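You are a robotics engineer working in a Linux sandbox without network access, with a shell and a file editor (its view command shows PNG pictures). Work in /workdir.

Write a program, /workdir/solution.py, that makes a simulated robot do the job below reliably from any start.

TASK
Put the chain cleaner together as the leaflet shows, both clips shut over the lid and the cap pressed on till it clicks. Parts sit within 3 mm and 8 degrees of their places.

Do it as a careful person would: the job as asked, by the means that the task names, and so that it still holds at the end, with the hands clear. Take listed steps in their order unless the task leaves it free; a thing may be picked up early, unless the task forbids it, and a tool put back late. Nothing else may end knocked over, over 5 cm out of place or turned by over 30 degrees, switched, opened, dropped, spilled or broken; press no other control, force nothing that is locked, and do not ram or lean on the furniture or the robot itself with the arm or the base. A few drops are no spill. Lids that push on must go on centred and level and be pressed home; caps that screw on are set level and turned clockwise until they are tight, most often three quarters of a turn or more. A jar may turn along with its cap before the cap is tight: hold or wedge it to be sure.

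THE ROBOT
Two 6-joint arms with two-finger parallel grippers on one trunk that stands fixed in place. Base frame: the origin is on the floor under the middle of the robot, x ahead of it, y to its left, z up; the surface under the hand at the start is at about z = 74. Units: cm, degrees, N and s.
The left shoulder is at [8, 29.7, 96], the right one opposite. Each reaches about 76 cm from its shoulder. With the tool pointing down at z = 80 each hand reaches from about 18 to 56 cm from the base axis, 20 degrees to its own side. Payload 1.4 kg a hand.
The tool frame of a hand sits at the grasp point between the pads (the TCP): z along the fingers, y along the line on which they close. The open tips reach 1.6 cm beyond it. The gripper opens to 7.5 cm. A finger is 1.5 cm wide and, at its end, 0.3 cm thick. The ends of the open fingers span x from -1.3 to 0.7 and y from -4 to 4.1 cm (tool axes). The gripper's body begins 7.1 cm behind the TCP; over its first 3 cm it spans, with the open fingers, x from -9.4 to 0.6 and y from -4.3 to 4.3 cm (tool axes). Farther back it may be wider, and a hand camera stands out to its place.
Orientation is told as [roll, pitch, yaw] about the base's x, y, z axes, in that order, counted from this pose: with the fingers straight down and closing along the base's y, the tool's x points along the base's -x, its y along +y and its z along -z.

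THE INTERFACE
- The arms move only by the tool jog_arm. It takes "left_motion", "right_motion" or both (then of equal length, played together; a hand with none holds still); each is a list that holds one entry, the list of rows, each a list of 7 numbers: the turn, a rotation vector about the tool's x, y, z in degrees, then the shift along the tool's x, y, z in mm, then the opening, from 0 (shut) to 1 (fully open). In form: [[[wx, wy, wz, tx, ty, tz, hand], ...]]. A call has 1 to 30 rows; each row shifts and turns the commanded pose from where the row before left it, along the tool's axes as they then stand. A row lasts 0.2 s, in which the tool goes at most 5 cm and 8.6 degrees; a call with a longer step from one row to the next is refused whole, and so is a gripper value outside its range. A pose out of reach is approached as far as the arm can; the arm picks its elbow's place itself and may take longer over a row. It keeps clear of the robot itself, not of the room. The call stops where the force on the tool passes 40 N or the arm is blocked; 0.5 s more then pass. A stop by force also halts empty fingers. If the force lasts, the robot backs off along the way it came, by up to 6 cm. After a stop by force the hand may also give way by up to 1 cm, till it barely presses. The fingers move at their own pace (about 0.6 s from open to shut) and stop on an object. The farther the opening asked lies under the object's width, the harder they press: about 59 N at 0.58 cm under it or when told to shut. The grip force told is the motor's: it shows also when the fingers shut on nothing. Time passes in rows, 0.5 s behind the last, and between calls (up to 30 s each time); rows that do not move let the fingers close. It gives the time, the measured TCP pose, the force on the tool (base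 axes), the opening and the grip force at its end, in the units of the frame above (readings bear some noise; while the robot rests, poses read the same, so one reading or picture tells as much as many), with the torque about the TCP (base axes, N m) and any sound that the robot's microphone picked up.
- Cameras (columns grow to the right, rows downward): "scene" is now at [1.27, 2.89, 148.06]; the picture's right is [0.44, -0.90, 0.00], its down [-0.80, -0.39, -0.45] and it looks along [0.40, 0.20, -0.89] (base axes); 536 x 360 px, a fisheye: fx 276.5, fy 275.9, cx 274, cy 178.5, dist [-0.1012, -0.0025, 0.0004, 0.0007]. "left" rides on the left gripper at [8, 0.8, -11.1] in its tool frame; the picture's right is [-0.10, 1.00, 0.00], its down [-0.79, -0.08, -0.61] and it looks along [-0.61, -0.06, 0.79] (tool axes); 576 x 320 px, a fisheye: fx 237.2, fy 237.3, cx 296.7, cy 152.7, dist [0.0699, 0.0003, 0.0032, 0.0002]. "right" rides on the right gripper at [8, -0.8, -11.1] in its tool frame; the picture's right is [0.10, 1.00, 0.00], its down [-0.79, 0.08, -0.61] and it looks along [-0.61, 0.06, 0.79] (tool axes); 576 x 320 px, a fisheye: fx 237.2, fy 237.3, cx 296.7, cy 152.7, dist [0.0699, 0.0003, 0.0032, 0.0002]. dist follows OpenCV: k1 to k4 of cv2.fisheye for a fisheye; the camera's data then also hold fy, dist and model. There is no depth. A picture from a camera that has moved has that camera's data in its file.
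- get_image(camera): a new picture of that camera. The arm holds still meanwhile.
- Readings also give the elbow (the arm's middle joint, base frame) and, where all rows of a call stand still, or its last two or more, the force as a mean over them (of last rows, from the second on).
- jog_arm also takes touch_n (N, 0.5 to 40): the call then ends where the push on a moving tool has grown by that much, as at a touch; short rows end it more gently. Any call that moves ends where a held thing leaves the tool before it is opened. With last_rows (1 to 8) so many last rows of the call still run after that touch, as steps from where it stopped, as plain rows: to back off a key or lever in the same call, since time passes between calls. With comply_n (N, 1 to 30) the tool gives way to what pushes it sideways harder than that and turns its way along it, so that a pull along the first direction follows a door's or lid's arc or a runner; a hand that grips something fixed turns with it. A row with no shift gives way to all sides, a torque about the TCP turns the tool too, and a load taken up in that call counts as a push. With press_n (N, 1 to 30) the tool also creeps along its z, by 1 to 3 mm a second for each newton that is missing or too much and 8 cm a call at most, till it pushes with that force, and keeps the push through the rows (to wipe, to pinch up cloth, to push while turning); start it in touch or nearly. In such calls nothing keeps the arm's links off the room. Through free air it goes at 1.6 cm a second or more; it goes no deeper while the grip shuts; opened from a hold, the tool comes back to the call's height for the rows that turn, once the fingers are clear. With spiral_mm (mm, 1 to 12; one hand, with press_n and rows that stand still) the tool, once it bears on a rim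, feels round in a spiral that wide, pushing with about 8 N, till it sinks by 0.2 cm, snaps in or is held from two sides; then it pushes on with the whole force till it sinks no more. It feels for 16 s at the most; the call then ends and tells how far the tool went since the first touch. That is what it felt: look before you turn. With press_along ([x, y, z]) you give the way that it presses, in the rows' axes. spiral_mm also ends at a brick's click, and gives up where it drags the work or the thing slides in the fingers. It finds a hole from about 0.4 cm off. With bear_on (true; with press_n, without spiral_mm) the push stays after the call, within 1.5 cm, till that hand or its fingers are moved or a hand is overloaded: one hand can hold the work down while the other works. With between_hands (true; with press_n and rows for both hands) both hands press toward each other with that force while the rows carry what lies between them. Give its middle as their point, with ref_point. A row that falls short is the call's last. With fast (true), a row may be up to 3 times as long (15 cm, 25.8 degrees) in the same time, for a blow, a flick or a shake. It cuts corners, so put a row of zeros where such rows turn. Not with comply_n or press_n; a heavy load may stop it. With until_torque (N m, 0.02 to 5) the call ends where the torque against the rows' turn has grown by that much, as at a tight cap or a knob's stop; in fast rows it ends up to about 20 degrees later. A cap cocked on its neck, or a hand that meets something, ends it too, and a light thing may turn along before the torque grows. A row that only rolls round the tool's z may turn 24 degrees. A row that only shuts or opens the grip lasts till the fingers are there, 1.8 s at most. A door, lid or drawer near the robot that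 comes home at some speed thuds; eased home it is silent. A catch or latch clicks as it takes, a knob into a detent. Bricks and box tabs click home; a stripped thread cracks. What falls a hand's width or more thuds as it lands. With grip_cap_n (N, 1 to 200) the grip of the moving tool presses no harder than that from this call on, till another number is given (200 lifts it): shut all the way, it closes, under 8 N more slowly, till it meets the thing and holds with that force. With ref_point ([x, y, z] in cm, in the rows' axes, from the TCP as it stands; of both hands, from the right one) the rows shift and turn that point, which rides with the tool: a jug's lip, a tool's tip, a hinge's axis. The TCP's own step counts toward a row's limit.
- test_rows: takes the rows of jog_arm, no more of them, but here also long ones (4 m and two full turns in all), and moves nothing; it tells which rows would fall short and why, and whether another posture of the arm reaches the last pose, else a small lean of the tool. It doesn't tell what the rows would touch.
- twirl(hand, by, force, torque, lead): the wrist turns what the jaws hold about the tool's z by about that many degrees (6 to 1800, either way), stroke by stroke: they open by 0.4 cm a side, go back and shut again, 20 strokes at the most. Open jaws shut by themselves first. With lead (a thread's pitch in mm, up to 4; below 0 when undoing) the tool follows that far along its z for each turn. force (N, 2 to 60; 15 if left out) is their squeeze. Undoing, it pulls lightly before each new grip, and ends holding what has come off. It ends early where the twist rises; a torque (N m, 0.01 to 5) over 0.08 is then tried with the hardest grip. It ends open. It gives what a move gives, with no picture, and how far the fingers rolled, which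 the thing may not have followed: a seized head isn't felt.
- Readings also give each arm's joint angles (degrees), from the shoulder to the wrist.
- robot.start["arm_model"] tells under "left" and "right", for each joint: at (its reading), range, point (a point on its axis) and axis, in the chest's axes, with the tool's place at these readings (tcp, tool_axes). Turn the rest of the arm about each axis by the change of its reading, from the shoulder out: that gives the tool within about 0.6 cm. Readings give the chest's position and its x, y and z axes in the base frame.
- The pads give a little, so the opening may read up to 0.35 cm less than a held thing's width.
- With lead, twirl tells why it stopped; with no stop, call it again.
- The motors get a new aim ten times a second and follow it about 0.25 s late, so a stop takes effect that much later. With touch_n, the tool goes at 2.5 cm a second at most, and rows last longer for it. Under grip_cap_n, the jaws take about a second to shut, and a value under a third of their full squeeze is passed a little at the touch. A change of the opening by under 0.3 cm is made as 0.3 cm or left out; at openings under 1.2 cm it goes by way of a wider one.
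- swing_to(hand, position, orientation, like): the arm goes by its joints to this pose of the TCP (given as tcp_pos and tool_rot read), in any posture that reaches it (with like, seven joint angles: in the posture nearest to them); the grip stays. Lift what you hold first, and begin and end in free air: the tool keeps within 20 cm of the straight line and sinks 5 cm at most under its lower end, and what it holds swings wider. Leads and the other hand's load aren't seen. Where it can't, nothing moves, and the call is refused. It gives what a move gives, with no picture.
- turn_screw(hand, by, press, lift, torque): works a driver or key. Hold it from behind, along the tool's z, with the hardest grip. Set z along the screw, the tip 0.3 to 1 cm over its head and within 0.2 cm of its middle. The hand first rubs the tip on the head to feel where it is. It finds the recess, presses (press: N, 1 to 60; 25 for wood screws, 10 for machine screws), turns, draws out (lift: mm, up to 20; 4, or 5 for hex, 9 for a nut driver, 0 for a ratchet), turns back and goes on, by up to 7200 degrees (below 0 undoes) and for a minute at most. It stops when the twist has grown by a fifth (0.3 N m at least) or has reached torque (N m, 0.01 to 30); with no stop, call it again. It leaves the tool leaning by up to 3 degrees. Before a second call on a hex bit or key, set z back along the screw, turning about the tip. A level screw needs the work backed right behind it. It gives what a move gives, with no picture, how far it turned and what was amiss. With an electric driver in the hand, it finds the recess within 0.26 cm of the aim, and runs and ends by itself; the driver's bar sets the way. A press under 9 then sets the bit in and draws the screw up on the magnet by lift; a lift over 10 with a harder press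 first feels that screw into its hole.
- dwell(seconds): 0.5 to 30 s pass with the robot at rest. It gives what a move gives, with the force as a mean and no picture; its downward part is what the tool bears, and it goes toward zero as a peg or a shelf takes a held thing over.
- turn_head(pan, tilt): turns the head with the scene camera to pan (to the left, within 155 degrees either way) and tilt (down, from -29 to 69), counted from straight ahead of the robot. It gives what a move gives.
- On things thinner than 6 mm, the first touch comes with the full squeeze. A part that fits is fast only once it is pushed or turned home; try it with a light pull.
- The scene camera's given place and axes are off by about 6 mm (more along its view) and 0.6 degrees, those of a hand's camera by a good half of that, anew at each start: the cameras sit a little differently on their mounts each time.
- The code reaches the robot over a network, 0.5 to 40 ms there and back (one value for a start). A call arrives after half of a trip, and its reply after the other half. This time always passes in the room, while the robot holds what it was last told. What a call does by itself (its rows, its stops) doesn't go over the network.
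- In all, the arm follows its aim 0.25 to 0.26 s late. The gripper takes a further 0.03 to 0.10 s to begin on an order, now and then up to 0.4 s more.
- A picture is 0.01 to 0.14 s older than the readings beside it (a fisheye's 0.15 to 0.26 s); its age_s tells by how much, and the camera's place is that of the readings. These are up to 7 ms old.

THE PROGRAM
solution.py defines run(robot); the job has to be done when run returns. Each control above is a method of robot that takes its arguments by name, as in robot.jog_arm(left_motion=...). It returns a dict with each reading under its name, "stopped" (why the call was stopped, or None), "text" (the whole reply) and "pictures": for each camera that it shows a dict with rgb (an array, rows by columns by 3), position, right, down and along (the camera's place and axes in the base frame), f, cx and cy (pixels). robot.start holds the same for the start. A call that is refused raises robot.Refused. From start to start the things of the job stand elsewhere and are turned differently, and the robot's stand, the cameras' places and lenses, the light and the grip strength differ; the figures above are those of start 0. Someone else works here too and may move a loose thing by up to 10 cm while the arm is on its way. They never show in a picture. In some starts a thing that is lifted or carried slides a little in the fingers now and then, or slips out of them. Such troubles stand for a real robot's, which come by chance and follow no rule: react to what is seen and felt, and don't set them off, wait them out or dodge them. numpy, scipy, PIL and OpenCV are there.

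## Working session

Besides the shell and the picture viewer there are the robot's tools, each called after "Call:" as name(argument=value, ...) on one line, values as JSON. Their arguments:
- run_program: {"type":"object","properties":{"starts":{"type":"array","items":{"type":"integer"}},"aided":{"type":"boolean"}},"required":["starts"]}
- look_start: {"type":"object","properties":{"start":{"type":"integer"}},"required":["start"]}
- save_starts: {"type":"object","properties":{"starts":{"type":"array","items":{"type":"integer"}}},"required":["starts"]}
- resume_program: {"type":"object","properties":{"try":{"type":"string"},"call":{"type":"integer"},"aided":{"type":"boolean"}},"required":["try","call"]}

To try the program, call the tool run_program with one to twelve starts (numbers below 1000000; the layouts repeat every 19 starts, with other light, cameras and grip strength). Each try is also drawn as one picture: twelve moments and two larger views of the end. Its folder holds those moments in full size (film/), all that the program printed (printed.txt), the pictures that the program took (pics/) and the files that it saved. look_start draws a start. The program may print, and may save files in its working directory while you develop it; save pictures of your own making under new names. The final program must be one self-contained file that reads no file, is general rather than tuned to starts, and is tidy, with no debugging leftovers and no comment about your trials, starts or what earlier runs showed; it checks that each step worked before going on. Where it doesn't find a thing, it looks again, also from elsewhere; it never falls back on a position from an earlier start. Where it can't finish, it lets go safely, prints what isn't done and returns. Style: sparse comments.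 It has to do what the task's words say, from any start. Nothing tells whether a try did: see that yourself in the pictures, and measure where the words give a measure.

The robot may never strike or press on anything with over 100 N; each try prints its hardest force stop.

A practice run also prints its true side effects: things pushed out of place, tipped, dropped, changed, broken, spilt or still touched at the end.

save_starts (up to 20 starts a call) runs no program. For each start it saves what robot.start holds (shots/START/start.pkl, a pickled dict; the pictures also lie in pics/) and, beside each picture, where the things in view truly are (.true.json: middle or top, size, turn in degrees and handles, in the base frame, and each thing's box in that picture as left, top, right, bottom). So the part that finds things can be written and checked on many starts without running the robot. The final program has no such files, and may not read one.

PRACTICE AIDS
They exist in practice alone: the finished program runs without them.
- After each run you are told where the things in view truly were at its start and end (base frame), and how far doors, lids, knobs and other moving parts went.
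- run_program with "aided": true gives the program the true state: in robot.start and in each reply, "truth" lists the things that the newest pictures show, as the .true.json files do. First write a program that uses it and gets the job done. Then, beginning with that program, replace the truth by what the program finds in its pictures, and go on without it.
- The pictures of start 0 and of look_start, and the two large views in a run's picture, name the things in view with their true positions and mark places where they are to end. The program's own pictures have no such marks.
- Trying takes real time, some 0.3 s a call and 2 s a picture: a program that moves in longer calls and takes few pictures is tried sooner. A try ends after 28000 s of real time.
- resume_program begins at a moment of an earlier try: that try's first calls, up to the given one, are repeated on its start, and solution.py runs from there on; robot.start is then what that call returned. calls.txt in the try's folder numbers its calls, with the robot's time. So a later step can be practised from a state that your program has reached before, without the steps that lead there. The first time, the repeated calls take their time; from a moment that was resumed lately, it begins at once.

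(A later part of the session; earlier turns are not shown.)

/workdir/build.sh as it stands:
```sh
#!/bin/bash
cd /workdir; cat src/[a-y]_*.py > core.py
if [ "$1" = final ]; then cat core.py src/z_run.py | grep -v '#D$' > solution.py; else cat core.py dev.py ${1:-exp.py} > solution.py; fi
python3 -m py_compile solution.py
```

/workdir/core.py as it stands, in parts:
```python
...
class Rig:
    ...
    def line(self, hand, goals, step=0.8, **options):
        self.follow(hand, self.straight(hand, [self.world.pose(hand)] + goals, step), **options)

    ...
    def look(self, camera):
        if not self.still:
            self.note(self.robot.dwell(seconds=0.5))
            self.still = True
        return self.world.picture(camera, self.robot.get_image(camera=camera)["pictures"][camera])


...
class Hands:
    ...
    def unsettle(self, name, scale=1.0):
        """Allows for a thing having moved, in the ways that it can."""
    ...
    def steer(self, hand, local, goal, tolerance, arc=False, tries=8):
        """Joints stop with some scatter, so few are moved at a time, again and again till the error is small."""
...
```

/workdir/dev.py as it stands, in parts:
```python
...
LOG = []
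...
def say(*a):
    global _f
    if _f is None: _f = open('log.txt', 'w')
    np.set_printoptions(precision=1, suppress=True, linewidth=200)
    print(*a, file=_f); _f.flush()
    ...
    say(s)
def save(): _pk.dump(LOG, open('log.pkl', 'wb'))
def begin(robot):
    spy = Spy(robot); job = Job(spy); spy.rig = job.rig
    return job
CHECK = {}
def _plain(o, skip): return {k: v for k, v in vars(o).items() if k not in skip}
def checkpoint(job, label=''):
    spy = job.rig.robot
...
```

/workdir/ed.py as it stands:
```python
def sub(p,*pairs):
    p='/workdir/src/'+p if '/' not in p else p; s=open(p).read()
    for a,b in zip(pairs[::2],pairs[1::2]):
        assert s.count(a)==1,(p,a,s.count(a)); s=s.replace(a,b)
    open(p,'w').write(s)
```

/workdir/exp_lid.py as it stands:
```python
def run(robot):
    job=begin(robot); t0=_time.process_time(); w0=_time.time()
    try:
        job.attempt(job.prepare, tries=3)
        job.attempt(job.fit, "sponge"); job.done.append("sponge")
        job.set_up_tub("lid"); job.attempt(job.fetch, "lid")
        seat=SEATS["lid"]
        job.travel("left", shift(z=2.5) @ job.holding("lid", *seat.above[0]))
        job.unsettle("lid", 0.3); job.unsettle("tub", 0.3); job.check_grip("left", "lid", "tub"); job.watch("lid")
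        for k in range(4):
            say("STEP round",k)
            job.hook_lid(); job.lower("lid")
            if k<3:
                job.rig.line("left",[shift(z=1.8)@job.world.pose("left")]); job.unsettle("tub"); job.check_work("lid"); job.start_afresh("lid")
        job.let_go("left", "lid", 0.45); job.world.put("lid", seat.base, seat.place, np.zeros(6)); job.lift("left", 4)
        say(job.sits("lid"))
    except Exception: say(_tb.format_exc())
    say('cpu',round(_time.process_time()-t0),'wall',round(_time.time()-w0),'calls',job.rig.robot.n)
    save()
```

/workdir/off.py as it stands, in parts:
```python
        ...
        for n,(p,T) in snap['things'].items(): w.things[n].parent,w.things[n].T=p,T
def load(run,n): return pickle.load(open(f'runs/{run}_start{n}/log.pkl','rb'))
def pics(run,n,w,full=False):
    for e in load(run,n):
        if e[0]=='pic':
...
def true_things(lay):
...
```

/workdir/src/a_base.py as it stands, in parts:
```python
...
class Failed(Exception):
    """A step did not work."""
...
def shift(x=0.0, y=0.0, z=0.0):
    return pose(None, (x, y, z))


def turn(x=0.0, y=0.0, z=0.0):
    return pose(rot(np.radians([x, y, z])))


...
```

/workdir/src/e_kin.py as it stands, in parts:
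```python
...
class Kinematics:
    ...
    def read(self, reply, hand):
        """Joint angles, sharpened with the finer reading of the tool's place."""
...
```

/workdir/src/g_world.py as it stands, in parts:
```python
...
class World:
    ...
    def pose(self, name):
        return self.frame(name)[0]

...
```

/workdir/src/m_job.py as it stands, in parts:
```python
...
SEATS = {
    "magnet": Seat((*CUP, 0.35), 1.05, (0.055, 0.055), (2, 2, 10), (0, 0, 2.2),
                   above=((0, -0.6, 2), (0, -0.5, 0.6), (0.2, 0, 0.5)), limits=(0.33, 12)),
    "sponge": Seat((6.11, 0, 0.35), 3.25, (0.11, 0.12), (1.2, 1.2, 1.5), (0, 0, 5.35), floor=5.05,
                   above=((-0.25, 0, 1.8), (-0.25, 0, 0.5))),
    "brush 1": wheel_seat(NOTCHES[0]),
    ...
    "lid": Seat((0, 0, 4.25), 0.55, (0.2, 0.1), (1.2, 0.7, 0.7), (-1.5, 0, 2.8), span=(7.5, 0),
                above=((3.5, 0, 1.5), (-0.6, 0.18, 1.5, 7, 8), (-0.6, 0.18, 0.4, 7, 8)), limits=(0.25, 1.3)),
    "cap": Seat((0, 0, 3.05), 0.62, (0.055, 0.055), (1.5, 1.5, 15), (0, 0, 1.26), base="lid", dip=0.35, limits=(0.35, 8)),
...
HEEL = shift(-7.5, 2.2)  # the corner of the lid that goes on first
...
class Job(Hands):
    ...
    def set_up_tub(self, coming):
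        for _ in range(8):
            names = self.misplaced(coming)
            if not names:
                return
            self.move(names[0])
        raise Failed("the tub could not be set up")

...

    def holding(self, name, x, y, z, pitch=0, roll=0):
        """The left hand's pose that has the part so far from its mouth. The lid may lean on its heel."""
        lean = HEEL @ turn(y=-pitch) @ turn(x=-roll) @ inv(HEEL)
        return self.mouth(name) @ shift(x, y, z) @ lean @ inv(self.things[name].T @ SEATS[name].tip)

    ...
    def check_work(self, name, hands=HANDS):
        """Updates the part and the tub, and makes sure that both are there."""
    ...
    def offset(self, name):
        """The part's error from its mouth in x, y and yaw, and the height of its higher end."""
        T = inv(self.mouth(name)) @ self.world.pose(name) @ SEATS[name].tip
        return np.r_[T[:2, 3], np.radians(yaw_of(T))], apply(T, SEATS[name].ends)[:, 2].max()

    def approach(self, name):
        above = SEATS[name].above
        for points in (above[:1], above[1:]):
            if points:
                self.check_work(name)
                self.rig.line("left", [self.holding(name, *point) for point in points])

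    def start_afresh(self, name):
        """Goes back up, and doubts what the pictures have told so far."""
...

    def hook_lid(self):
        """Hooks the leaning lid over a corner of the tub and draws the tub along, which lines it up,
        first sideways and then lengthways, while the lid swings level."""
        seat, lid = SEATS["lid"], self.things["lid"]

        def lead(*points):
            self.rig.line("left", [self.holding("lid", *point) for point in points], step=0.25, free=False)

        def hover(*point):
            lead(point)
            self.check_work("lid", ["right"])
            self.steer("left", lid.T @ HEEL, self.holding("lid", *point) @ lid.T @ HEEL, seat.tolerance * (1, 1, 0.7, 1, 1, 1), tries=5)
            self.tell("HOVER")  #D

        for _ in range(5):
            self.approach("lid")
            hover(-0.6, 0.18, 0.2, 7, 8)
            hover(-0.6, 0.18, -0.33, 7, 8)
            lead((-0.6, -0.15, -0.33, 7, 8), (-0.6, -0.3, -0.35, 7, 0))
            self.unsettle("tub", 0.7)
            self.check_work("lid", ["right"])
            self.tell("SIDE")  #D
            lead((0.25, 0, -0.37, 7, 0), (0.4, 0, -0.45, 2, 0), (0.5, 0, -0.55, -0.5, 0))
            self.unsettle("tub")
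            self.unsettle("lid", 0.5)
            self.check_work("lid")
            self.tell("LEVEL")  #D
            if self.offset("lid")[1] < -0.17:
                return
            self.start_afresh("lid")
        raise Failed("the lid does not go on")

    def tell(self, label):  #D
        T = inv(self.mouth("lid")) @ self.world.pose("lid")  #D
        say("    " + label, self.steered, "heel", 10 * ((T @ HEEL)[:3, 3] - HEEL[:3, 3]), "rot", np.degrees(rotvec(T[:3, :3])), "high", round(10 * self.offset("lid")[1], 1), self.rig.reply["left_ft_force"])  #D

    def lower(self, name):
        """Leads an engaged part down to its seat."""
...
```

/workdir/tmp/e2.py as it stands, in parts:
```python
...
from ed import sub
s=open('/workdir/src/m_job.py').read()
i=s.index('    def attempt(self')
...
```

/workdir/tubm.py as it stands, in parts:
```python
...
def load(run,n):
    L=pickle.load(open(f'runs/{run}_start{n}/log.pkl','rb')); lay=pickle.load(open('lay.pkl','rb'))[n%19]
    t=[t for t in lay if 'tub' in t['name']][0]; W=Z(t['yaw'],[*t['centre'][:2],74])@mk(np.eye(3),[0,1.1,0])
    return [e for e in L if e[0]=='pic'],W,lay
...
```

```bash
cd /workdir && ls -la runs/*/log.pkl | awk '{print $9, int($5/1e6)}' | sed 's/runs\///; s/\/log.pkl//' | tr '\n' ';'; echo; for n in 5; do awk '/STEP round/{f=1} f' runs/032_start$n/log.txt | grep -v "stops so far" | grep -v "\] l lid" | cut -c1-140 | sed 's/  */ /g' | head -120; done
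```

```text
005_start0 20;005_start16 16;006_start0 2;006_start1 2;006_start2 2;006_start3 2;006_start4 2;006_start5 2;006_start6 2;006_start7 2;006_start8 2;006_start9 2;007_start10 2;007_start11 2;007_start12 2;007_start13 2;007_start14 2;007_start15 2;007_start16 2;007_start17 2;007_start18 2;008_start0 9;008_start16 9;008_start3 9;008_start5 9;009_start0 4;010_start0 5;013_start0 36;013_start17 24;013_start6 33;015_start0 30;018_start0 37;019_start0 35;020_start0 35;021_start0 27;022_start0 31;028_start1 17;028_start2 39;031_start1 31;032_start16 37;
STEP round 0
 [231] r lid 0.92 tub 0.89 rel.err [ 0.3 -0. -0.2] -0.2 true [32.6 -1. 45. ] y0 t0
 [234] r lid 0.97 tub 0.89 rel.err [0.9 0.6 0. ] -0.1 true [32.6 -1. 19. ] y0 t0
 [237] r lid 0.83 tub 0.92 rel.err [0.6 0.7 0.3] -0.9 true [-12.3 3.8 18. ] y0 t11
 HOVER 1 heel [-5.2 2.4 2.3] rot [-7.9 -7.3 -0.5] high 24.3 [3.3, -0.5, -1.2]
 [240] r lid 0.88 tub 0.91 rel.err [0.7 0.1 0.4] -1.0 true [-11.4 4. 13. ] y0 t11
 HOVER 0 heel [-7.4 1.7 -3.9] rot [-7.7 -6.9 -0.6] high 17.2 [0.5, 0.4, -0.8]
 [242] r lid 0.97 tub 0.88 rel.err [ 0.2 0.7 -0.1] 1.2 true [-8. -1.3 13. ] y-1 t8
 SIDE 0 heel [-5. -0.7 -1.9] rot [ 0.2 -7.3 0.2] high 17.1 [-1.1, 0.2, -1.0]
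 [245] r lid 0.98 tub 0.90 rel.err [-0.2 1.2 -0.6] 0.9 true [ 0.1 -0.8 6. ] y-1 t0
 LEVEL 0 heel [-0.3 0.6 0.4] rot [ 0.1 0.4 -0.1] high 0.4 [-1.3, 0.1, 3.7]
 [248] r lid 0.94 tub 0.90 rel.err [0.3 0. 0.3] -1.1 true [33.8 -1.4 19. ] y0 t0
 [251] r lid 0.86 tub 0.90 rel.err [-0.1 -0. 0.7] -0.1 true [35.7 -1. 21. ] y0 t1
 [254] r lid 0.83 tub 0.93 rel.err [ 0.3 -1.4 1.1] -2.1 true [-6.4 6.1 19. ] y1 t11
 HOVER 1 heel [-4.8 2.4 2.1] rot [-8. -7.3 -0.4] high 24.2 [0.3, -0.2, -2.2]
 [257] r lid 0.87 tub 0.93 rel.err [-0.5 -0.4 0. ] -1.9 true [-8.3 5.7 13. ] y1 t11
 HOVER 3 heel [-5.5 2. -3.2] rot [-7.9 -7.2 -0.1] high 18.6 [1.8, -0.4, 0.2]
 [262] r lid 0.94 tub 0.87 rel.err [-0.2 0.5 0.7] 0.9 true [-7.8 -1.2 10. ] y-1 t7
 SIDE 3 heel [-5.3 -0.3 -3.7] rot [ 0.4 -7. -0.2] high 14.4 [3.4, 0.2, -0.8]
 [265] r lid 0.97 tub 0.88 rel.err [-0.2 1.2 0.3] 0.9 true [ 1.2 -0.6 5. ] y-1 t0
 LEVEL 3 heel [0.8 0.9 0.3] rot [ 0.4 0.2 -0.1] high 0.1 [-2.1, 1.0, 1.3]
 [268] r lid 0.95 tub 0.89 rel.err [-0.1 0. 0.1] -1.3 true [34.1 -3. 20. ] y0 t1
 [271] r lid 0.90 tub 0.89 rel.err [ 0.1 -0.1 0.5] -1.1 true [34.6 0.2 19. ] y1 t0
 [274] r lid 0.83 tub 0.92 rel.err [-0.1 -0.5 0.3] -2.0 true [-5.9 5.2 20. ] y1 t11
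 HOVER 3 heel [-5.3 1.9 2.7] rot [-8. -7.2 -0.3] high 24.5 [-1.4, 0.4, -1.9]
 [279] r lid 0.89 tub 0.91 rel.err [-0.1 0.7 -0.3] -1.6 true [-10.8 4.4 13. ] y1 t11
 HOVER 4 heel [-5.3 2.2 -3.7] rot [-7.9 -7.3 -0.6] high 18.5 [-1.8, 0.4, -1.0]
 [286] r lid 0.93 tub 0.88 rel.err [0.8 0.9 0.5] 0.1 true [-9.6 -1.4 10. ] y0 t7
 SIDE 4 heel [-6.4 -0.6 -4. ] rot [ 0.1 -6.9 0.1] high 14.1 [-1.3, 1.1, -2.1]
 [289] r lid 0.97 tub 0.88 rel.err [ 0.3 1.6 -0.8] -0.0 true [ 5.5 -1. 6. ] y0 t0
 LEVEL 4 heel [5.6 0.7 0.1] rot [ 0.3 0.2 -0. ] high -0.1 [0.6, -0.8, 2.7]
 [292] r lid 0.78 tub 0.89 rel.err [ 0.9 -0.2 0.6] -0.3 true [37.2 -3.1 21. ] y-1 t1
 [295] r lid 0.81 tub 0.89 rel.err [ 0.4 -0.1 -0.1] -1.1 true [34.6 0.6 20. ] y1 t1
 [298] r lid 0.91 tub 0.92 rel.err [0. 0.8 0.5] -2.0 true [-6.6 5.2 20. ] y1 t11
 HOVER 2 heel [-5.4 1.4 1.5] rot [-8.1 -6.9 -0.6] high 22.7 [-0.1, 0.4, -1.8]
 [302] r lid 0.87 tub 0.90 rel.err [0.4 0.4 0.3] -1.8 true [-9.4 3.7 12. ] y1 t11
 HOVER 1 heel [-7.2 2.1 -3.6] rot [-8.1 -6.9 -0.3] high 17.4 [0.0, -0.3, -1.1]
 [305] r lid 0.92 tub 0.88 rel.err [ 0.2 0.4 -0.3] -0.3 true [-6.5 -0.8 12. ] y0 t7
 SIDE 1 heel [-3.5 0.1 -3.1] rot [ 0.2 -7.3 -0.3] high 15.8 [-0.3, 1.2, -0.3]
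 [308] r lid 0.98 tub 0.88 rel.err [ 0.6 1.8 -0.8] 0.9 true [ 4.9 -1.3 6. ] y-1 t0
 LEVEL 1 heel [ 5.2 0.8 -0. ] rot [ 0.3 0.1 -0.1] high -0.1 [-1.7, 0.5, 2.7]
 [311] r lid 0.87 tub 0.86 rel.err [1.1 0. 0.1] -0.2 true [36.5 -4.5 21. ] y-1 t1
 [314] r lid 0.81 tub 0.88 rel.err [ 0.6 -0.9 0.2] 0.1 true [35.9 0.5 20. ] y0 t0
 [317] r lid 0.91 tub 0.89 rel.err [0.4 0.3 0.2] -1.0 true [-7. 5.3 19. ] y0 t11
 HOVER 3 heel [-5. 1.9 1.8] rot [-8.4 -7.2 -0.7] high 23.7 [2.2, 0.0, -1.5]
 [322] r lid 0.91 tub 0.90 rel.err [0.7 0.1 0.2] -1.0 true [-9. 5. 13.] y0 t11
 HOVER 1 heel [-6.5 2.4 -3.3] rot [-8. -7. -0.4] high 18.1 [0.8, 1.1, -2.5]
 [325] r lid 0.91 tub 0.89 rel.err [0.2 0.8 0.4] 0.9 true [-7.1 -0.7 11. ] y-1 t7
 SIDE 1 heel [-4.5 0.3 -3.2] rot [ 0.2 -7.1 -0.1] high 15.2 [0.6, -0.1, -1.6]
 [328] r lid 0.97 tub 0.88 rel.err [ 1. 1.9 -0.9] 0.8 true [ 5. -1.4 6. ] y-1 t0
 LEVEL 1 heel [ 5.6 0.8 -0.2] rot [ 0.2 0.1 -0.2] high -0.3 [0.6, -0.8, 2.2]
Traceback (most recent call last):
 File "solution.py", line 2178, in run
 job.hook_lid(); job.lower("lid")
 ~~~~~~~~~~~~^^
 File "solution.py", line 1893, in hook_lid
 raise Failed("the lid does not go on")
<run_path>.Failed: the lid does not go on

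cpu 67 wall 555 calls 329
```

```bash
cd /workdir && export OMP_NUM_THREADS=1 OPENBLAS_NUM_THREADS=1 && sed -n 140,175p src/g_world.py && python3 - <<'E'
from ed import sub
s=open('src/m_job.py').read()
a=s.index('    def hook_lid(self):'); b=s.index('    def tell(self')
s=s[:a]+'''    def hook_lid(self):
        """Hooks the leaning lid over a corner of the tub. While it swings level, it draws the tub along,
        first lengthways and then sideways, and so lines it up."""
        world, lid = self.world, self.things["lid"]

        def hover(*point):
            self.steer("left", lid.T @ HEEL, self.holding("lid", *point) @ lid.T @ HEEL, SEATS["lid"].tolerance, tries=4)
            self.tell("HOVER")  #D

        def draw(points, x, y):
            self.rig.line("left", [self.holding("lid", *point) for point in points], step=0.11, free=False)
            self.things["tub"].T = self.things["tub"].T @ shift(x, y)
            self.unsettle("tub", 0.8)
            self.check_work("lid", ["right"])
            self.tell("DRAWN")  #D

        for _ in range(5):
            self.approach("lid")
            for z in (0.2, -0.4):
                self.check_work("lid", ["right"])
                self.rig.line("left", [self.holding("lid", -0.6, 0.2, z, 6, 18, 1.2)], step=0.2, free=False)
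                hover(-0.6, 0.2, z, 6, 18, 1.2)
            draw([(0.2, 0.2, -0.4, 6, 18, 1.2), (0.3, 0.2, -0.4, 2, 18, 1.2), (0.6, 0.2, -0.4, 0, 18, 1.2)], 0.55, 0)
            draw([(0.2, -0.2, -0.4, 0, 18), (0.2, -0.45, -0.4, 0, 7), (0.2, -0.8, -0.42, 0, 2), (0.2, -0.85, -0.45)], 0.15, -0.8)
            self.check_work("lid")
            self.tell("LEVEL")  #D
            if self.offset("lid")[1] < -0.17:
                return
            self.start_afresh("lid")
        raise Failed("the lid does not go on")

'''+s[b:]
open('src/m_job.py','w').write(s)
sub('src/m_job.py','''(-0.6, 0.18, 1.5, 7, 8), (-0.6, 0.18, 0.4, 7, 8))''','''(-0.6, 0.2, 1.5, 6, 18, 1.2), (-0.6, 0.2, 0.5, 6, 18, 1.2))''',
'''pitch=0, roll=0):''','''pitch=0, roll=0, yaw=0):''','''lean = HEEL @ turn(y=-pitch)''','''lean = HEEL @ turn(z=yaw) @ turn(y=-pitch)''',
'''        world, lid = self.world, self.things["lid"]
''','''        lid = self.things["lid"]
''')
sub('/workdir/dev.py','''def save(): _pk.dump(LOG, open('log.pkl', 'wb'))''','''def save():
    chunk, k, n = [], 0, 0
    for e in LOG + [None]:
        if e is None or n == 45:
            _pk.dump(chunk, open(f'log{k:02d}.pkl', 'wb')); chunk, k, n = [], k + 1, 0
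        if e: chunk.append(e); n += e[0] == 'pic'
''', ''' t{t[2]}\'''', ''' t{t[2]}' + (f' TUBTILT {u[2]}' if u[2] else '')''')
sub('/workdir/off.py','''def load(run,n): return pickle.load(open(f'runs/{run}_start{n}/log.pkl','rb'))''','''def load(run,n):
    import glob
    return [e for f in sorted(glob.glob(f'runs/{run}_start{n}/log*.pkl')) for e in pickle.load(open(f,'rb'))]''')
sub('/workdir/exp_lid.py','''            job.hook_lid(); job.lower("lid")
            if k<3:
                job.rig.line("left",[shift(z=1.8)@job.world.pose("left")]); job.unsettle("tub"); job.check_work("lid"); job.start_afresh("lid")
''','''            job.hook_lid()
            if k<3:
                before=job.world.pose("left")
                job.rig.line("left",[shift(z=1.8)@before]); job.rig.look("right")
                if true_things(job.rig.robot.truth)["tub"][0][2]>76.7:
                    say("STUCK"); job.rig.line("left",[before]); break
                job.unsettle("tub"); job.check_work("lid"); job.start_afresh("lid")
        job.lower("lid")
''','''        job.set_up_tub("lid");''','''        job.set_up_tub("lid"); ''')
E
./build.sh exp_lid.py; df -h /workdir | tail -1
```

```text
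    def loosen(self, name, sigma, axes=np.eye(4)):
        A = adjoint(axes) * sigma
        self.P[self.slot[name], self.slot[name]] += A @ A.T

    def put(self, name, parent, T, sigma):
        self.things[name].parent, self.things[name].T = parent, T
        self.fade(name, np.zeros(6), sigma)

    def hand_over(self, name, parent, symmetry=np.eye(4)):
        """Lets a thing ride with another parent, from where it is now."""
        (T, J), (B, JB) = self.frame(name), self.frame(parent)
        T = T @ symmetry
        F = np.eye(len(self.x))
        F[self.slot[name]] = adjoint(inv(T)) @ (J - JB)
        self.P = F @ self.P @ F.T
        self.things[name].parent, self.things[name].T = parent, inv(B) @ T

    def bodies(self, x=None):
        """Every solid whose place is known: owner, solid, pose and Jacobian."""
        out = []
        for name, thing in self.things.items():
            if self.known(name):
                T, J = self.frame(name, x)
                out += [(name, solid, T @ local, J) for solid, local in thing.solids]
        for hand, arm in self.arms.items():
            T, J = self.frame(hand, x)
            out += [(hand, MODELS[part][0], T @ shift(y=side * arm.width / 2), J)
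                    for part, side in (("finger+", 1), ("finger-", -1), ("palm", 0))]
        return out

    @staticmethod
    def visible(picture, camera, bodies, k, creases=True):
        """Edge points of body k in view: place, outward direction, whether against another colour."""
        _, solid, T, _ = bodies[k]
        eye = camera[:3, 3]
        p, out, outline = solid.edges(apply(inv(T), eye), creases and solid.colour in ("blue", "grey"))
/dev/vda        252G  2.4G   79G   3% /
```

Call:
run_program(starts=[5,10,8], aided=true)

```text
start 5: the program ran to its end; ended at 467 s after 286 calls; force stops 2, the hardest at 40 N; side effects: none; picture: runs/033_start5/film.png
truly, at the start (base frame, cm): blue cleaner tub middle [53.1, 7.5, 76.4], turned 166.0 degrees; round magnet middle [58.9, -11.3, 75.1], turned -148.0 degrees; yellow sponge middle [55.9, -2.5, 76.7], turned 148.0 degrees; brush wheel middle [45.5, -2.9, 75.6], turned -119.0 degrees; paddle wheel middle [39.8, 3.9, 75.6], turned -178.0 degrees; brush wheel middle [39.0, 20.8, 75.6], turned 177.0 degrees; clear cleaner lid middle [31.1, -9.4, 75.8], turned 53.0 degrees; black handle middle [48.8, 22.4, 75.1], turned -30.0 degrees; orange filler cap middle [40.9, 12.6, 74.6], turned -45.0 degrees; seventeen tooth sprocket middle [23.3, -46.2, 77.7], turned -68.0 degrees; fourteen tooth sprocket middle [33.5, -44.6, 77.7], turned -74.0 degrees; nineteen tooth sprocket middle [23.5, -36.0, 77.7], turned -104.0 degrees; blue spacer middle [28.7, -55.7, 77.1], turned -90.0 degrees; blue spacer middle [22.3, -55.7, 77.1], turned -90.0 degrees; fifteen tooth sprocket middle [34.1, -34.4, 77.7], turned -83.0 degrees; blue spacer middle [35.1, -55.7, 77.1], turned -90.0 degrees
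truly, at the end (base frame, cm): blue cleaner tub middle [36.9, 23.0, 76.4], turned -13.0 degrees; round magnet middle [58.9, -11.3, 75.1], turned -148.0 degrees; yellow sponge middle [43.1, 22.7, 77.1], turned 168.0 degrees; brush wheel middle [45.5, -2.9, 75.6], turned -119.0 degrees; paddle wheel middle [39.8, 3.9, 75.6], turned -178.0 degrees; brush wheel middle [29.0, 3.9, 75.6], turned 150.0 degrees; clear cleaner lid middle [31.1, -9.4, 75.8], turned 53.0 degrees; black handle middle [48.8, 22.4, 75.1], turned -30.0 degrees; orange filler cap middle [40.9, 12.6, 74.6], turned -45.0 degrees; back orange clip middle [38.8, 27.8, 77.6], turned to 80.6 degrees (shut 0.0, open 80.0); front orange clip middle [37.1, 20.0, 77.6], turned to 80.4 degrees (shut 0.0, open 80.0); scrap tray middle [47.2, 40.8, 75.1], turned -90.0 degrees; seventeen tooth sprocket middle [23.3, -46.2, 77.7], turned -68.0 degrees; nineteen tooth sprocket middle [23.5, -36.0, 77.7], turned -104.0 degrees; new seal middle [43.7, 49.5, 74.5], turned -90.0 degrees; blue spacer middle [22.3, -55.7, 77.1], turned -90.0 degrees
truly, parts that move: back orange clip turns from 0 (shut) to 80 (open) degrees: 80 at the start, 80 to 80.6 on the way, 80.6 at the end; front orange clip turns from 0 (shut) to 80 (open) degrees: 80 at the start, 80 to 80.4 on the way, 80.4 at the end

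start 10: the program ran to its end; ended at 495 s after 284 calls; force stops 0; side effects: none; picture: runs/033_start10/film.png
truly, at the start (base frame, cm): blue cleaner tub middle [52.5, 26.0, 76.4], turned 153.0 degrees; round magnet middle [49.9, 13.2, 75.1], turned 53.0 degrees; yellow sponge middle [41.6, -4.2, 76.7], turned 53.0 degrees; brush wheel middle [44.6, 10.3, 75.6], turned 7.0 degrees; paddle wheel middle [27.8, 7.8, 75.6], turned -83.0 degrees; brush wheel middle [60.3, 4.8, 75.6], turned -97.0 degrees; clear cleaner lid middle [70.2, 8.2, 75.8], turned -41.0 degrees; black handle middle [37.9, 30.3, 75.1], turned 153.0 degrees; orange filler cap middle [46.9, -13.3, 74.6], turned -49.0 degrees; back orange clip middle [49.4, 21.8, 77.6], turned to 80.0 degrees (shut 0.0, open 80.0); scrap tray middle [25.7, 41.0, 75.1], turned -45.0 degrees; front orange clip middle [53.0, 28.9, 77.6], turned to 80.0 degrees (shut 0.0, open 80.0); new seal middle [17.1, 44.7, 74.5], turned -45.0 degrees; worn seal middle [22.8, 50.4, 74.5], turned -45.0 degrees; twenty-one tooth sprocket middle [55.5, -21.7, 77.7], turned -62.0 degrees; leaflet middle [64.8, 40.6, 87.3], turned -43.0 degrees
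truly, at the end (base frame, cm): blue cleaner tub middle [34.2, 18.2, 76.4], turned -20.0 degrees; round magnet middle [49.9, 13.2, 75.1], turned 53.0 degrees; yellow sponge middle [40.3, 17.2, 77.1], turned -19.0 degrees; brush wheel middle [44.6, 10.3, 75.6], turned 7.0 degrees; paddle wheel middle [33.2, 1.4, 75.6], turned -29.0 degrees; brush wheel middle [60.3, 4.8, 75.6], turned -97.0 degrees; clear cleaner lid middle [34.5, 19.2, 80.2], turned 160.0 degrees; black handle middle [43.3, 26.7, 75.1], turned 61.0 degrees; front orange clip middle [34.0, 15.2, 77.6], turned to 80.6 degrees (shut 0.0, open 80.0); back orange clip middle [36.7, 22.7, 77.6], turned to 80.5 degrees (shut 0.0, open 80.0); scrap tray middle [25.7, 41.0, 75.1], turned -45.0 degrees; new seal middle [17.1, 44.7, 74.5], turned -45.0 degrees; sixteen tooth sprocket middle [63.3, -13.6, 77.7], turned -74.0 degrees; twenty-one tooth sprocket middle [55.5, -21.7, 77.7], turned -62.0 degrees; leaflet middle [64.8, 40.6, 87.3], turned -43.0 degrees; thirteen tooth sprocket middle [70.5, -7.6, 77.7], turned -67.0 degrees
truly, parts that move: back orange clip turns from 0 (shut) to 80 (open) degrees: 80 at the start, 80 to 80.5 on the way, 80.5 at the end; front orange clip turns from 0 (shut) to 80 (open) degrees: 80 at the start, 80 to 80.6 on the way, 80.6 at the end

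start 8: the program ran to its end; ended at 435 s after 258 calls; force stops 0; side effects: none; picture: runs/033_start8/film.png
truly, at the start (base frame, cm): blue cleaner tub middle [43.7, 22.6, 76.4], turned 37.0 degrees; round magnet middle [48.9, 37.8, 75.1], turned 29.0 degrees; yellow sponge middle [31.4, 20.9, 76.7], turned -167.0 degrees; brush wheel middle [36.6, 42.3, 75.6], turned -109.0 degrees; paddle wheel middle [60.0, 34.0, 75.6], turned 136.0 degrees; brush wheel middle [61.9, 23.0, 75.6], turned 24.0 degrees; clear cleaner lid middle [54.5, 5.5, 75.8], turned 83.0 degrees; black handle middle [58.2, 16.9, 75.1], turned -93.0 degrees; orange filler cap middle [63.6, 8.7, 74.6], turned -144.0 degrees; twenty-one tooth sprocket middle [28.9, -9.6, 77.7], turned -107.0 degrees; back orange clip middle [41.3, 27.2, 77.6], turned to 80.0 degrees (shut 0.0, open 80.0); sixteen tooth sprocket middle [40.1, -9.4, 77.7], turned -119.0 degrees; front orange clip middle [46.1, 20.8, 77.6], turned to 80.0 degrees (shut 0.0, open 80.0); nineteen tooth sprocket middle [28.5, -21.0, 77.7], turned -104.0 degrees; fifteen tooth sprocket middle [39.1, -19.4, 77.7], turned -83.0 degrees; sprocket board middle [38.7, -20.0, 76.0], turned -90.0 degrees
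truly, at the end (base frame, cm): blue cleaner tub middle [34.3, 17.8, 76.4], turned -18.0 degrees; round magnet middle [48.9, 37.8, 75.1], turned 29.0 degrees; yellow sponge middle [40.4, 17.0, 77.1], turned 163.0 degrees; brush wheel middle [36.6, 42.3, 75.6], turned -109.0 degrees; paddle wheel middle [60.0, 34.0, 75.6], turned 136.0 degrees; brush wheel middle [61.9, 23.0, 75.6], turned 24.0 degrees; clear cleaner lid middle [34.6, 18.9, 80.2], turned 162.0 degrees; black handle middle [58.2, 16.9, 75.1], turned -93.0 degrees; orange filler cap middle [63.6, 8.7, 74.6], turned -144.0 degrees; front orange clip middle [34.2, 14.8, 77.6], turned to 80.8 degrees (shut 0.0, open 80.0); back orange clip middle [36.7, 22.4, 77.6], turned to 81.8 degrees (shut 0.0, open 80.0); sixteen tooth sprocket middle [40.1, -9.4, 77.7], turned -119.0 degrees; twenty-one tooth sprocket middle [28.9, -9.6, 77.7], turned -107.0 degrees; thirteen tooth sprocket middle [49.5, -10.2, 77.7], turned -112.0 degrees; fifteen tooth sprocket middle [39.1, -19.4, 77.7], turned -83.0 degrees; sprocket board middle [38.7, -20.0, 76.0], turned -90.0 degrees
truly, parts that move: back orange clip turns from 0 (shut) to 80 (open) degrees: 80 at the start, 80 to 81.8 on the way, 81.8 at the end; front orange clip turns from 0 (shut) to 80 (open) degrees: 80 at the start, 80 to 80.8 on the way, 80.8 at the end
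```

```bash
cd /workdir && for n in 10 8; do awk '/STEP round/{f=1} f' runs/033_start$n/log.txt | grep -v "stops so far" | grep -B1 "DRAWN\|LEVEL\|STUCK\|SEATED\|round" | grep -v '^--' | cut -c1-140 | sed 's/  */ /g' ; done; echo; grep -v "stops so far" runs/033_start5/log.txt | tail -45 | cut -c1-200 | sed 's/  */ /g'
```

```text
STEP round 0
 [266] r lid 0.87 tub 0.86 rel.err [0.7 0.4 0. ] 0.1 true [1. 9.6 8. ] y2 t17
 DRAWN 1 heel [ 0.4 1.2 -1.9] rot [-17.9 0.9 1.8] high 4.8 [-0.1, 0.1, 0.3]
 [269] r lid 0.92 tub 0.88 rel.err [ 0.5 1.4 -0.1] -0.2 true [-0.3 -1.5 2. ] y0 t2
 DRAWN 1 heel [ 0.1 0.8 -2.8] rot [ 1.4 0.3 -0.2] high -3.3 [-3.4, 1.7, 0.4]
 [271] r lid 0.83 tub 0.87 rel.err [1.4 1.2 0.2] -0.2 true [-0.3 -1.5 2. ] y0 t2
 LEVEL 1 heel [ 1.1 0.6 -2.8] rot [ 1.3 0.1 -0.2] high -3.3 [-3.4, 1.7, 0.4]
STUCK
 [284] r lid 0.90 tub 0.86 rel.err [ 1.2 -0.2 -0.3] -0.0 true [-0.6 -0.6 1. ] y0 t1
 SEATED lid [ 0.2 -0.4 0.7] 1.0
STEP round 0
 [198] r lid 0.85 tub 0.90 rel.err [ 0.1 -0.7 0.8] -0.5 true [ 1.7 11.8 7. ] y2 t18
 DRAWN 2 heel [ 0.9 2.8 -2.7] rot [-18. 0.5 1.4] high 4.1 [-1.2, 0.6, -1.0]
 [201] r lid 0.95 tub 0.92 rel.err [-0.2 0.4 -0. ] 0.2 true [ 0.5 -0.2 2. ] y0 t1
 DRAWN 2 heel [ 0.2 0.2 -3.3] rot [ 0.7 -0.1 0.2] high -3.5 [-0.1, -0.3, -0.4]
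 [203] r lid 0.95 tub 0.92 rel.err [-0.2 0.5 -0.1] 0.2 true [ 0.5 -0.2 2. ] y0 t1
 LEVEL 2 heel [ 0.2 0.4 -3.7] rot [ 0.8 -0.3 0.2] high -3.3 [-0.1, -0.3, -0.4]
 [207] r lid 0.93 tub 0.87 rel.err [ 0.6 0.5 -0.4] -0.1 true [ 2. -0.9 22. ] y-1 t1
STEP round 1
 [222] r lid 0.86 tub 0.93 rel.err [-0. -0.8 0.5] 0.1 true [ 1.5 13.7 8. ] y2 t18
 DRAWN 2 heel [ 0.5 3.8 -2.1] rot [-17.7 0.3 2. ] high 4.6 [-1.8, 0.5, -1.5]
 [225] r lid 0.98 tub 0.93 rel.err [-0.6 0.3 0. ] -0.3 true [ 0.7 -0.3 2. ] y0 t1
 DRAWN 2 heel [ 0.2 0.7 -3.6] rot [ 0.5 -0.2 -0.3] high -3.2 [-2.6, 1.3, -1.2]
 [227] r lid 0.98 tub 0.91 rel.err [-0.6 0.4 -0. ] -0.2 true [ 0.7 -0.3 2. ] y0 t1
 LEVEL 2 heel [ 0.2 0.7 -3.7] rot [ 0.5 -0.3 -0.2] high -3.1 [-2.6, 1.3, -1.2]
 [231] r lid 0.87 tub 0.91 rel.err [ 0. 1.5 -0.2] -0.3 true [ 0.7 -3.4 22. ] y0 t1
STEP round 2
 [246] r lid 0.89 tub 0.92 rel.err [0.1 1.1 0.8] 0.1 true [ 1.1 11.4 7. ] y2 t18
 DRAWN 1 heel [ 0.3 3.5 -2.6] rot [-17.8 0.5 2. ] high 4.2 [-3.1, -0.1, -0.3]
 [249] r lid 0.98 tub 0.91 rel.err [0.9 0.5 0.5] -0.0 true [-0.5 0.4 -0. ] y0 t1
 DRAWN 1 heel [ 0.1 1.4 -4.2] rot [ 1.3 0.2 -0. ] high -4.7 [-1.5, 2.9, -0.4]
 [251] r lid 0.98 tub 0.91 rel.err [0.9 0.5 0.5] -0.0 true [-0.5 0.4 -0. ] y0 t1
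 LEVEL 1 heel [ 0.2 1.4 -4.3] rot [ 1.3 0.1 -0. ] high -4.8 [-1.5, 2.9, -0.4]
STUCK
 [258] r lid 0.96 tub 0.87 rel.err [ 1.3 -0.9 -0.5] -0.0 true [-0.5 0.4 1. ] y0 t1
 SEATED lid [ 0.2 -0.2 0.5] 1.1

 [235] l sponge 0.91 tub 0.68 rel.err [ 0.7 -0.4 0. ] -0.4 true [-0.2 0.8 8.5] y0 t0
 [236] r sponge 0.80 tub 0.85 rel.err [ 0.4 -0.5 0.4] -0.3 true [-0.2 0.8 8.5] y0 t0
 DOWN 3 0.9 0.35 [-5.2, 0.9, 1.1]
 [238] l sponge 0.91 tub 0.66 rel.err [ 0.5 -0.5 0.4] -0.3 true [-0.2 0.8 8.5] y0 t0
 [239] r sponge 0.75 tub 0.85 rel.err [ 0.4 -0.4 0.6] -0.2 true [-0.2 0.8 8.5] y0 t0
 DOWN 4 0.92 0.36 [1.2, -0.1, 0.6]
 MOVED sponge 0.53
 [242] l sponge 0.72 tub 0.66 rel.err [-1.9 -0.4 3.1] -2.3 true [-0. -0.1 0.5] y3 t0
 [243] r sponge 0.91 tub 0.86 rel.err [-1.4 -0.4 0.2] -2.0 true [-0. -0.1 0.5] y3 t0
 SEATED sponge [-2.2 -2.2 0.8] 3.2
 MOVED sponge 0.53
 [247] l sponge 0.72 tub 0.66 rel.err [-2.6 0.1 2.7] -2.5 true [-0. -0.1 0.5] y3 t0
 [248] r sponge 0.90 tub 0.86 rel.err [-2.1 -0.1 0. ] -2.3 true [-0. -0.1 0.5] y3 t0
 PRESS 6 [0.3, -0.5, 8.2] [-2.8 0. -0.9] 
 [254] l sponge 0.72 tub 0.64 rel.err [-2.4 -0.5 0.9] -1.7 true [-0. -0.1 0.5] y3 t0
 [255] r sponge 0.87 tub 0.84 rel.err [-2.1 -0.3 0.4] -1.7 true [-0. -0.1 0.5] y3 t0
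 SEATED sponge [-3.8 -2.3 1.1] 4.8
 FAILED the sponge does not sit right
 <checkpoint 255 failed>
STEP fit ('sponge',) 6
 <checkpoint 260 >
 MOVED handle 0.46
 [265] l sponge 0.82 tub 0.64 handle 0.59 cap 0.96 rel.err [-2.1 -0.8 0.6] -1.7 true [-0. -0.1 0.5] y3 t0
 [267] l sponge 0.80 tub 0.64 handle 0.61 cap 0.96 rel.err [-2.2 -0.7 0.6] -1.8 true [-0. -0.1 0.5] y3 t0
 [269] l sponge 0.77 tub 0.70 handle 0.61 cap 0.96 rel.err [-2.4 -0.6 0.7] -1.9 true [-0. -0.1 0.5] y3 t0
 took sponge width 4.36 13.2
 FAILED the sponge is not in the fingers
 <checkpoint 272 failed>
Traceback (most recent call last):
 File "solution.py", line 2176, in run
 job.attempt(job.fit, "sponge"); job.done.append("sponge")
 ~~~~~~~~~~~^^^^^^^^^^^^^^^^^^^
 File "solution.py", line 2058, in attempt
 return step(*arguments)
 File "solution.py", line 1974, in fit
 self.fetch(name)
 ~~~~~~~~~~^^^^^^
 File "solution.py", line 1755, in fetch
 return self.take(name, picks[0])
 ~~~~~~~~~^^^^^^^^^^^^^^^^
 File "solution.py", line 1556, in take
 raise Failed(f"the {name} is not in the fingers")
<run_path>.Failed: the sponge is not in the fingers

cpu 75 wall 421 calls 272
```

```bash
cd /workdir && awk "/STEP fit \('sponge/{f=1} f" runs/033_start5/log.txt | grep -v "stops so far" | awk '/insert>/{g=1} g' | grep -v "\] l sponge\|view\|checkpoint" | head -105 | cut -c1-170 | sed 's/  */ /g'; grep "stops so far" runs/033_start5/log.txt | cut -c1-250 | awk 'NR<3'
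```

```text
 [215] r sponge 0.69 tub 0.85 rel.err [ 1.1 0. -1. ] -0.5 true [-4.2 0.1 80.5] y0 t3
 [218] r sponge 0.86 tub 0.88 rel.err [ 0.9 -0.3 -0.7] -0.1 true [-4.2 0.1 51.5] y0 t2
 [221] r sponge 0.84 tub 0.87 rel.err [ 1.1 -0.3 -0.8] -0.1 true [-4.2 0.1 38.5] y0 t1
 [224] r sponge 0.78 tub 0.85 rel.err [ 0.2 0.7 -0.1] -0.2 true [-0. -0.2 34.5] y0 t1
 HOP sponge 0 0 [0. 0. 0.] [ 0.2 0.1 -0.2] -4.7
 [227] r sponge 0.84 tub 0.86 rel.err [ 0.6 0.1 -0.9] -0.2 true [-0. -0.2 28.5] y0 t1
 IN? -4.8
 DOWN 0 2.77 2.3 [-0.1, 0.1, -1.2]
 [230] r sponge 0.72 tub 0.84 rel.err [ 0.4 -0.5 -0.4] -0.1 true [-0.2 0.8 17.5] y0 t1
 DOWN 1 1.72 1.22 [0.4, -0.6, 0.0]
 [233] r sponge 0.66 tub 0.87 rel.err [0.1 0.4 0.2] -0.2 true [0.9 0. 9.5] y0 t1
 DOWN 2 0.98 0.46 [-1.9, 0.7, -0.3]
 [236] r sponge 0.80 tub 0.85 rel.err [ 0.4 -0.5 0.4] -0.3 true [-0.2 0.8 8.5] y0 t0
 DOWN 3 0.9 0.35 [-5.2, 0.9, 1.1]
 [239] r sponge 0.75 tub 0.85 rel.err [ 0.4 -0.4 0.6] -0.2 true [-0.2 0.8 8.5] y0 t0
 DOWN 4 0.92 0.36 [1.2, -0.1, 0.6]
 MOVED sponge 0.53
 [243] r sponge 0.91 tub 0.86 rel.err [-1.4 -0.4 0.2] -2.0 true [-0. -0.1 0.5] y3 t0
 SEATED sponge [-2.2 -2.2 0.8] 3.2
 MOVED sponge 0.53
 [248] r sponge 0.90 tub 0.86 rel.err [-2.1 -0.1 0. ] -2.3 true [-0. -0.1 0.5] y3 t0
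 PRESS 6 [0.3, -0.5, 8.2] [-2.8 0. -0.9] 
 [255] r sponge 0.87 tub 0.84 rel.err [-2.1 -0.3 0.4] -1.7 true [-0. -0.1 0.5] y3 t0
 SEATED sponge [-3.8 -2.3 1.1] 4.8
 FAILED the sponge does not sit right
STEP fit ('sponge',) 6
 MOVED handle 0.46
 took sponge width 4.36 13.2
 FAILED the sponge is not in the fingers
Traceback (most recent call last):
 File "solution.py", line 2176, in run
 job.attempt(job.fit, "sponge"); job.done.append("sponge")
 ~~~~~~~~~~~^^^^^^^^^^^^^^^^^^^
 File "solution.py", line 2058, in attempt
 return step(*arguments)
 File "solution.py", line 1974, in fit
 self.fetch(name)
 ~~~~~~~~~~^^^^^^
 File "solution.py", line 1755, in fetch
 return self.take(name, picks[0])
 ~~~~~~~~~^^^^^^^^^^^^^^^^
 File "solution.py", line 1556, in take
 raise Failed(f"the {name} is not in the fingers")
<run_path>.Failed: the sponge is not in the fingers

cpu 75 wall 421 calls 272
   [78] jog_arm stopped in row 4 (left hand): the force on the tool passed its limit at 40 N (the readings are from after the stop); the commanded pose is now the measured one stops so far: 1, the hardest at 40 N | stopped in row 4 (left hand): the f
   [79] swing_to None stops so far: 1, the hardest at 40 N
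```

```bash
cd /workdir && awk "/STEP fit \('sponge/{f=1} f" runs/033_start5/log.txt | sed 's/stops so far.*//' | grep -v "None $" | awk '/insert>/{exit} 1' | grep -v "checkpoint" | cut -c1-150 | sed 's/  */ /g'
```

```text
STEP fit ('sponge',) 0
 move brush 1 left 0.0 [29. 3.5] -30
 route right -50 19 14.2
 [37] l brush 1 0.79 tub 0.86 handle 0.78 cap 0.96 err [-1.9 -0.1 0.5] 0.9
 [39] l brush 1 0.74 tub 0.85 handle 0.85 cap 0.96 err [-2.1 -0.7 0.5] 0.8
 [41] l brush 1 0.49 tub 0.86 handle 0.75 cap 0.96 err [-2.2 -0.2 -0.5] 0.8
 [48] jog_arm stopped in row 1 (left hand): the held thing left the tool; the commanded pose is now the measured one stopped in row 1 (left hand): t
 FAILED the left arm stopped: stopped in row 1 (left hand): the held thing left the tool; the commanded pose is now the measured one
STEP fit ('sponge',) 1
 move brush 1 left 0.0 [29. 3.5] -30
 MOVED brush 1 0.23
 [54] l brush 1 0.79 tub 0.85 handle 0.78 cap 0.96 err [-2.2 0.9 0.5] 0.2
 [56] l brush 1 0.66 tub 0.85 handle 0.75 cap 0.96 err [-2.1 0.8 0.5] 0.2
 [61] l brush 1 0.63 tub 0.89 handle 0.72 cap 0.96 err [-2.3 0.9 -0.5] 0.2
 [68] jog_arm stopped in row 5 (left hand): the held thing left the tool; the commanded pose is now the measured one stopped in row 5 (left hand): t
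 FAILED the left arm stopped: stopped in row 5 (left hand): the held thing left the tool; the commanded pose is now the measured one
STEP fit ('sponge',) 2
 move brush 1 left 0.0 [29. 3.5] -30
 MOVED brush 1 0.54
 [74] l brush 1 0.76 tub 0.90 handle 0.79 cap 0.96 err [-2.5 0.1 0.6] 0.7
 [76] l brush 1 0.72 tub 0.87 handle 0.58 cap 0.96 err [-2.5 0.4 0.6] 0.7
 [78] jog_arm stopped in row 4 (left hand): the force on the tool passed its limit at 40 N (the readings are from after the stop); the commanded pos
 FAILED the left arm stopped: stopped in row 4 (left hand): the force on the tool passed its limit at 40 N (the readings are from after the stop); th
STEP fit ('sponge',) 3
 move brush 1 left 0.0 [29. 3.5] -30
 [83] l brush 1 0.79 tub 0.90 handle 0.62 cap 0.96 err [-2.7 0.3 0.6] 0.8
 [85] l brush 1 0.68 tub 0.85 handle 0.61 cap 0.96 err [-2.8 0.9 0.6] 0.9
 [87] l brush 1 0.54 tub 0.85 handle 0.62 cap 0.96 err [-2.7 1.2 -0.4] 0.8
 [94] jog_arm stopped in row 1 (left hand): the held thing left the tool; the commanded pose is now the measured one 
 FAILED the left arm stopped: stopped in row 1 (left hand): the held thing left the tool; the commanded pose is now the measured one
STEP fit ('sponge',) 4
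 move brush 1 left 0.0 [29. 3.5] -30
 [100] l brush 1 0.56 tub 0.91 handle 0.69 cap 0.96 err [-2.9 -0. 0.7] -1.1
 [102] l brush 1 0.61 tub 0.87 handle 0.56 cap 0.96 err [-2.8 0.7 0.7] -0.9
 [104] jog_arm stopped in row 4 (left hand): the force on the tool passed its limit at 40 N (the readings are from after the stop); the commanded po
 FAILED the left arm stopped: stopped in row 4 (left hand): the force on the tool passed its limit at 40 N (the readings are from after the stop); th
STEP fit ('sponge',) 5
 move brush 1 left 0.0 [29. 3.5] -30
 [109] l brush 1 0.67 tub 0.87 handle 0.64 cap 0.96 err [-2. 0.1 0.7] -0.8
 [111] l brush 1 0.67 tub 0.88 handle 0.64 cap 0.96 err [-2. 0.4 0.7] -0.7
 [113] l brush 1 0.63 tub 0.84 handle 0.68 cap 0.96 err [-2. 0.6 0.7] -0.5
 took brush 1 width 1.92 17.5
 [121] l brush 1 0.50 err [-2.8 0.2 0.4] -0.3
 [123] l brush 1 0.51 err [-1.5 0.5 -0.3] -0.2
 [125] l brush 1 0.43 err [ 0.8 -2.2 2. ] -0.6
 set down 0.16 0.2
 [132] l brush 1 0.66 tub 0.88 paddle 0.09 err [-0.4 -2.7 0.5] 0.2
 LOST paddle
 [134] l tub 0.93 magnet 0.89 sponge 0.29 brush 2 0.87 handle 0.87 lid 0.80 cap 0.96 err [ 0.8 -1.6 -0. ] 0.4
 identify paddle [39.8 3.7] 2 0.8 1.52
 identify paddle [39.7 3.6] 68 0.73 1.09
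 move tub left 0.5 [36.8 23.5] 63
 MOVED brush 2 0.32
 [136] l tub 0.80 sponge 0.77 brush 2 0.56 err [ 1. -2.2 -0. ] 0.5
 [138] l tub 0.80 sponge 0.78 brush 2 0.57 err [ 1.2 -2.4 -0. ] 0.6
 [140] l tub 0.81 sponge 0.67 brush 2 0.35 err [ 1.4 -2.7 -0. ] 0.5
 took tub width 4.4 18.1
 [144] l tub 0.48 err [ 1.9 -3. -0.1] -0.4
 [146] l tub 0.51 err [ 1.6 -2.9 0.5] -0.4
 [149] l tub 0.43 err [ -8. -10.1 4.1] -0.1
 set down 0.34 0.4
 MOVED cap 0.01
 [154] l tub 0.76 cap 0.51 err [-6.6 -9.8 0. ] -0.5
 move tub left 0.2 [36.8 23.5] -12
 MOVED tub 0.23
 [157] l tub 0.91 handle 0.76 err [-2. -0. 0.1] -0.2
 [159] l tub 0.91 handle 0.73 err [-2.1 -0.1 0.1] -0.2
 [161] l tub 0.90 handle 0.71 err [-2.4 -0.4 0.1] -0.1
 took tub width 4.4 17.8
 [163] l tub 0.65 err [-0.9 -1. 0.1] -1.1
 [165] l tub 0.68 err [-1.7 -0.4 0.5] -0.9
 [167] l tub 0.69 err [ 0.3 -5.1 0.2] -1.0
 set down 0.02 0.0
 [172] l tub 0.63 handle 0.65 err [-1.2 -3.8 -0. ] -0.3
 move sponge left 0.5 [36.5 43.5] 0
 [174] l sponge 0.90 magnet 0.95 err [ 1.8 -1.7 -0. ] 1.3
 [176] l sponge 0.85 magnet 0.90 err [ 1.6 -1.8 -0. ] 1.2
 [180] l sponge 0.92 magnet 0.85 brush 2 0.18 err [ 1.6 -1.9 -0. ] 1.0
 took sponge width 2.44 10.5
 [184] l sponge 0.70 err [ 1.6 -2.9 -0.1] -0.1
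 [186] l sponge 0.84 err [ 2.4 -3.2 -0.3] -0.3
 [189] l sponge 0.88 err [ 2.5 -3.1 1.8] -0.4
 set down 0.21 0.5
 [194] l sponge 0.81 tub 0.70 err [ 0.3 -1.9 0. ] -1.0
 [196] l sponge 0.98 tub 0.65 err [-0.8 -2.1 0. ] -0.8
 [198] l sponge 0.95 tub 0.65 err [-0.9 -2. 0. ] -0.8
 [200] l sponge 0.98 tub 0.68 err [-0.8 -1.9 0. ] -0.7
 took sponge width 2.48 8.8
 MOVED sponge 0.59
 [202] l sponge 0.70 err [ 1.8 -3.1 -4.4] 0.2
 [204] l sponge 0.76 err [ 1.2 -2.6 -4. ] 0.2
```

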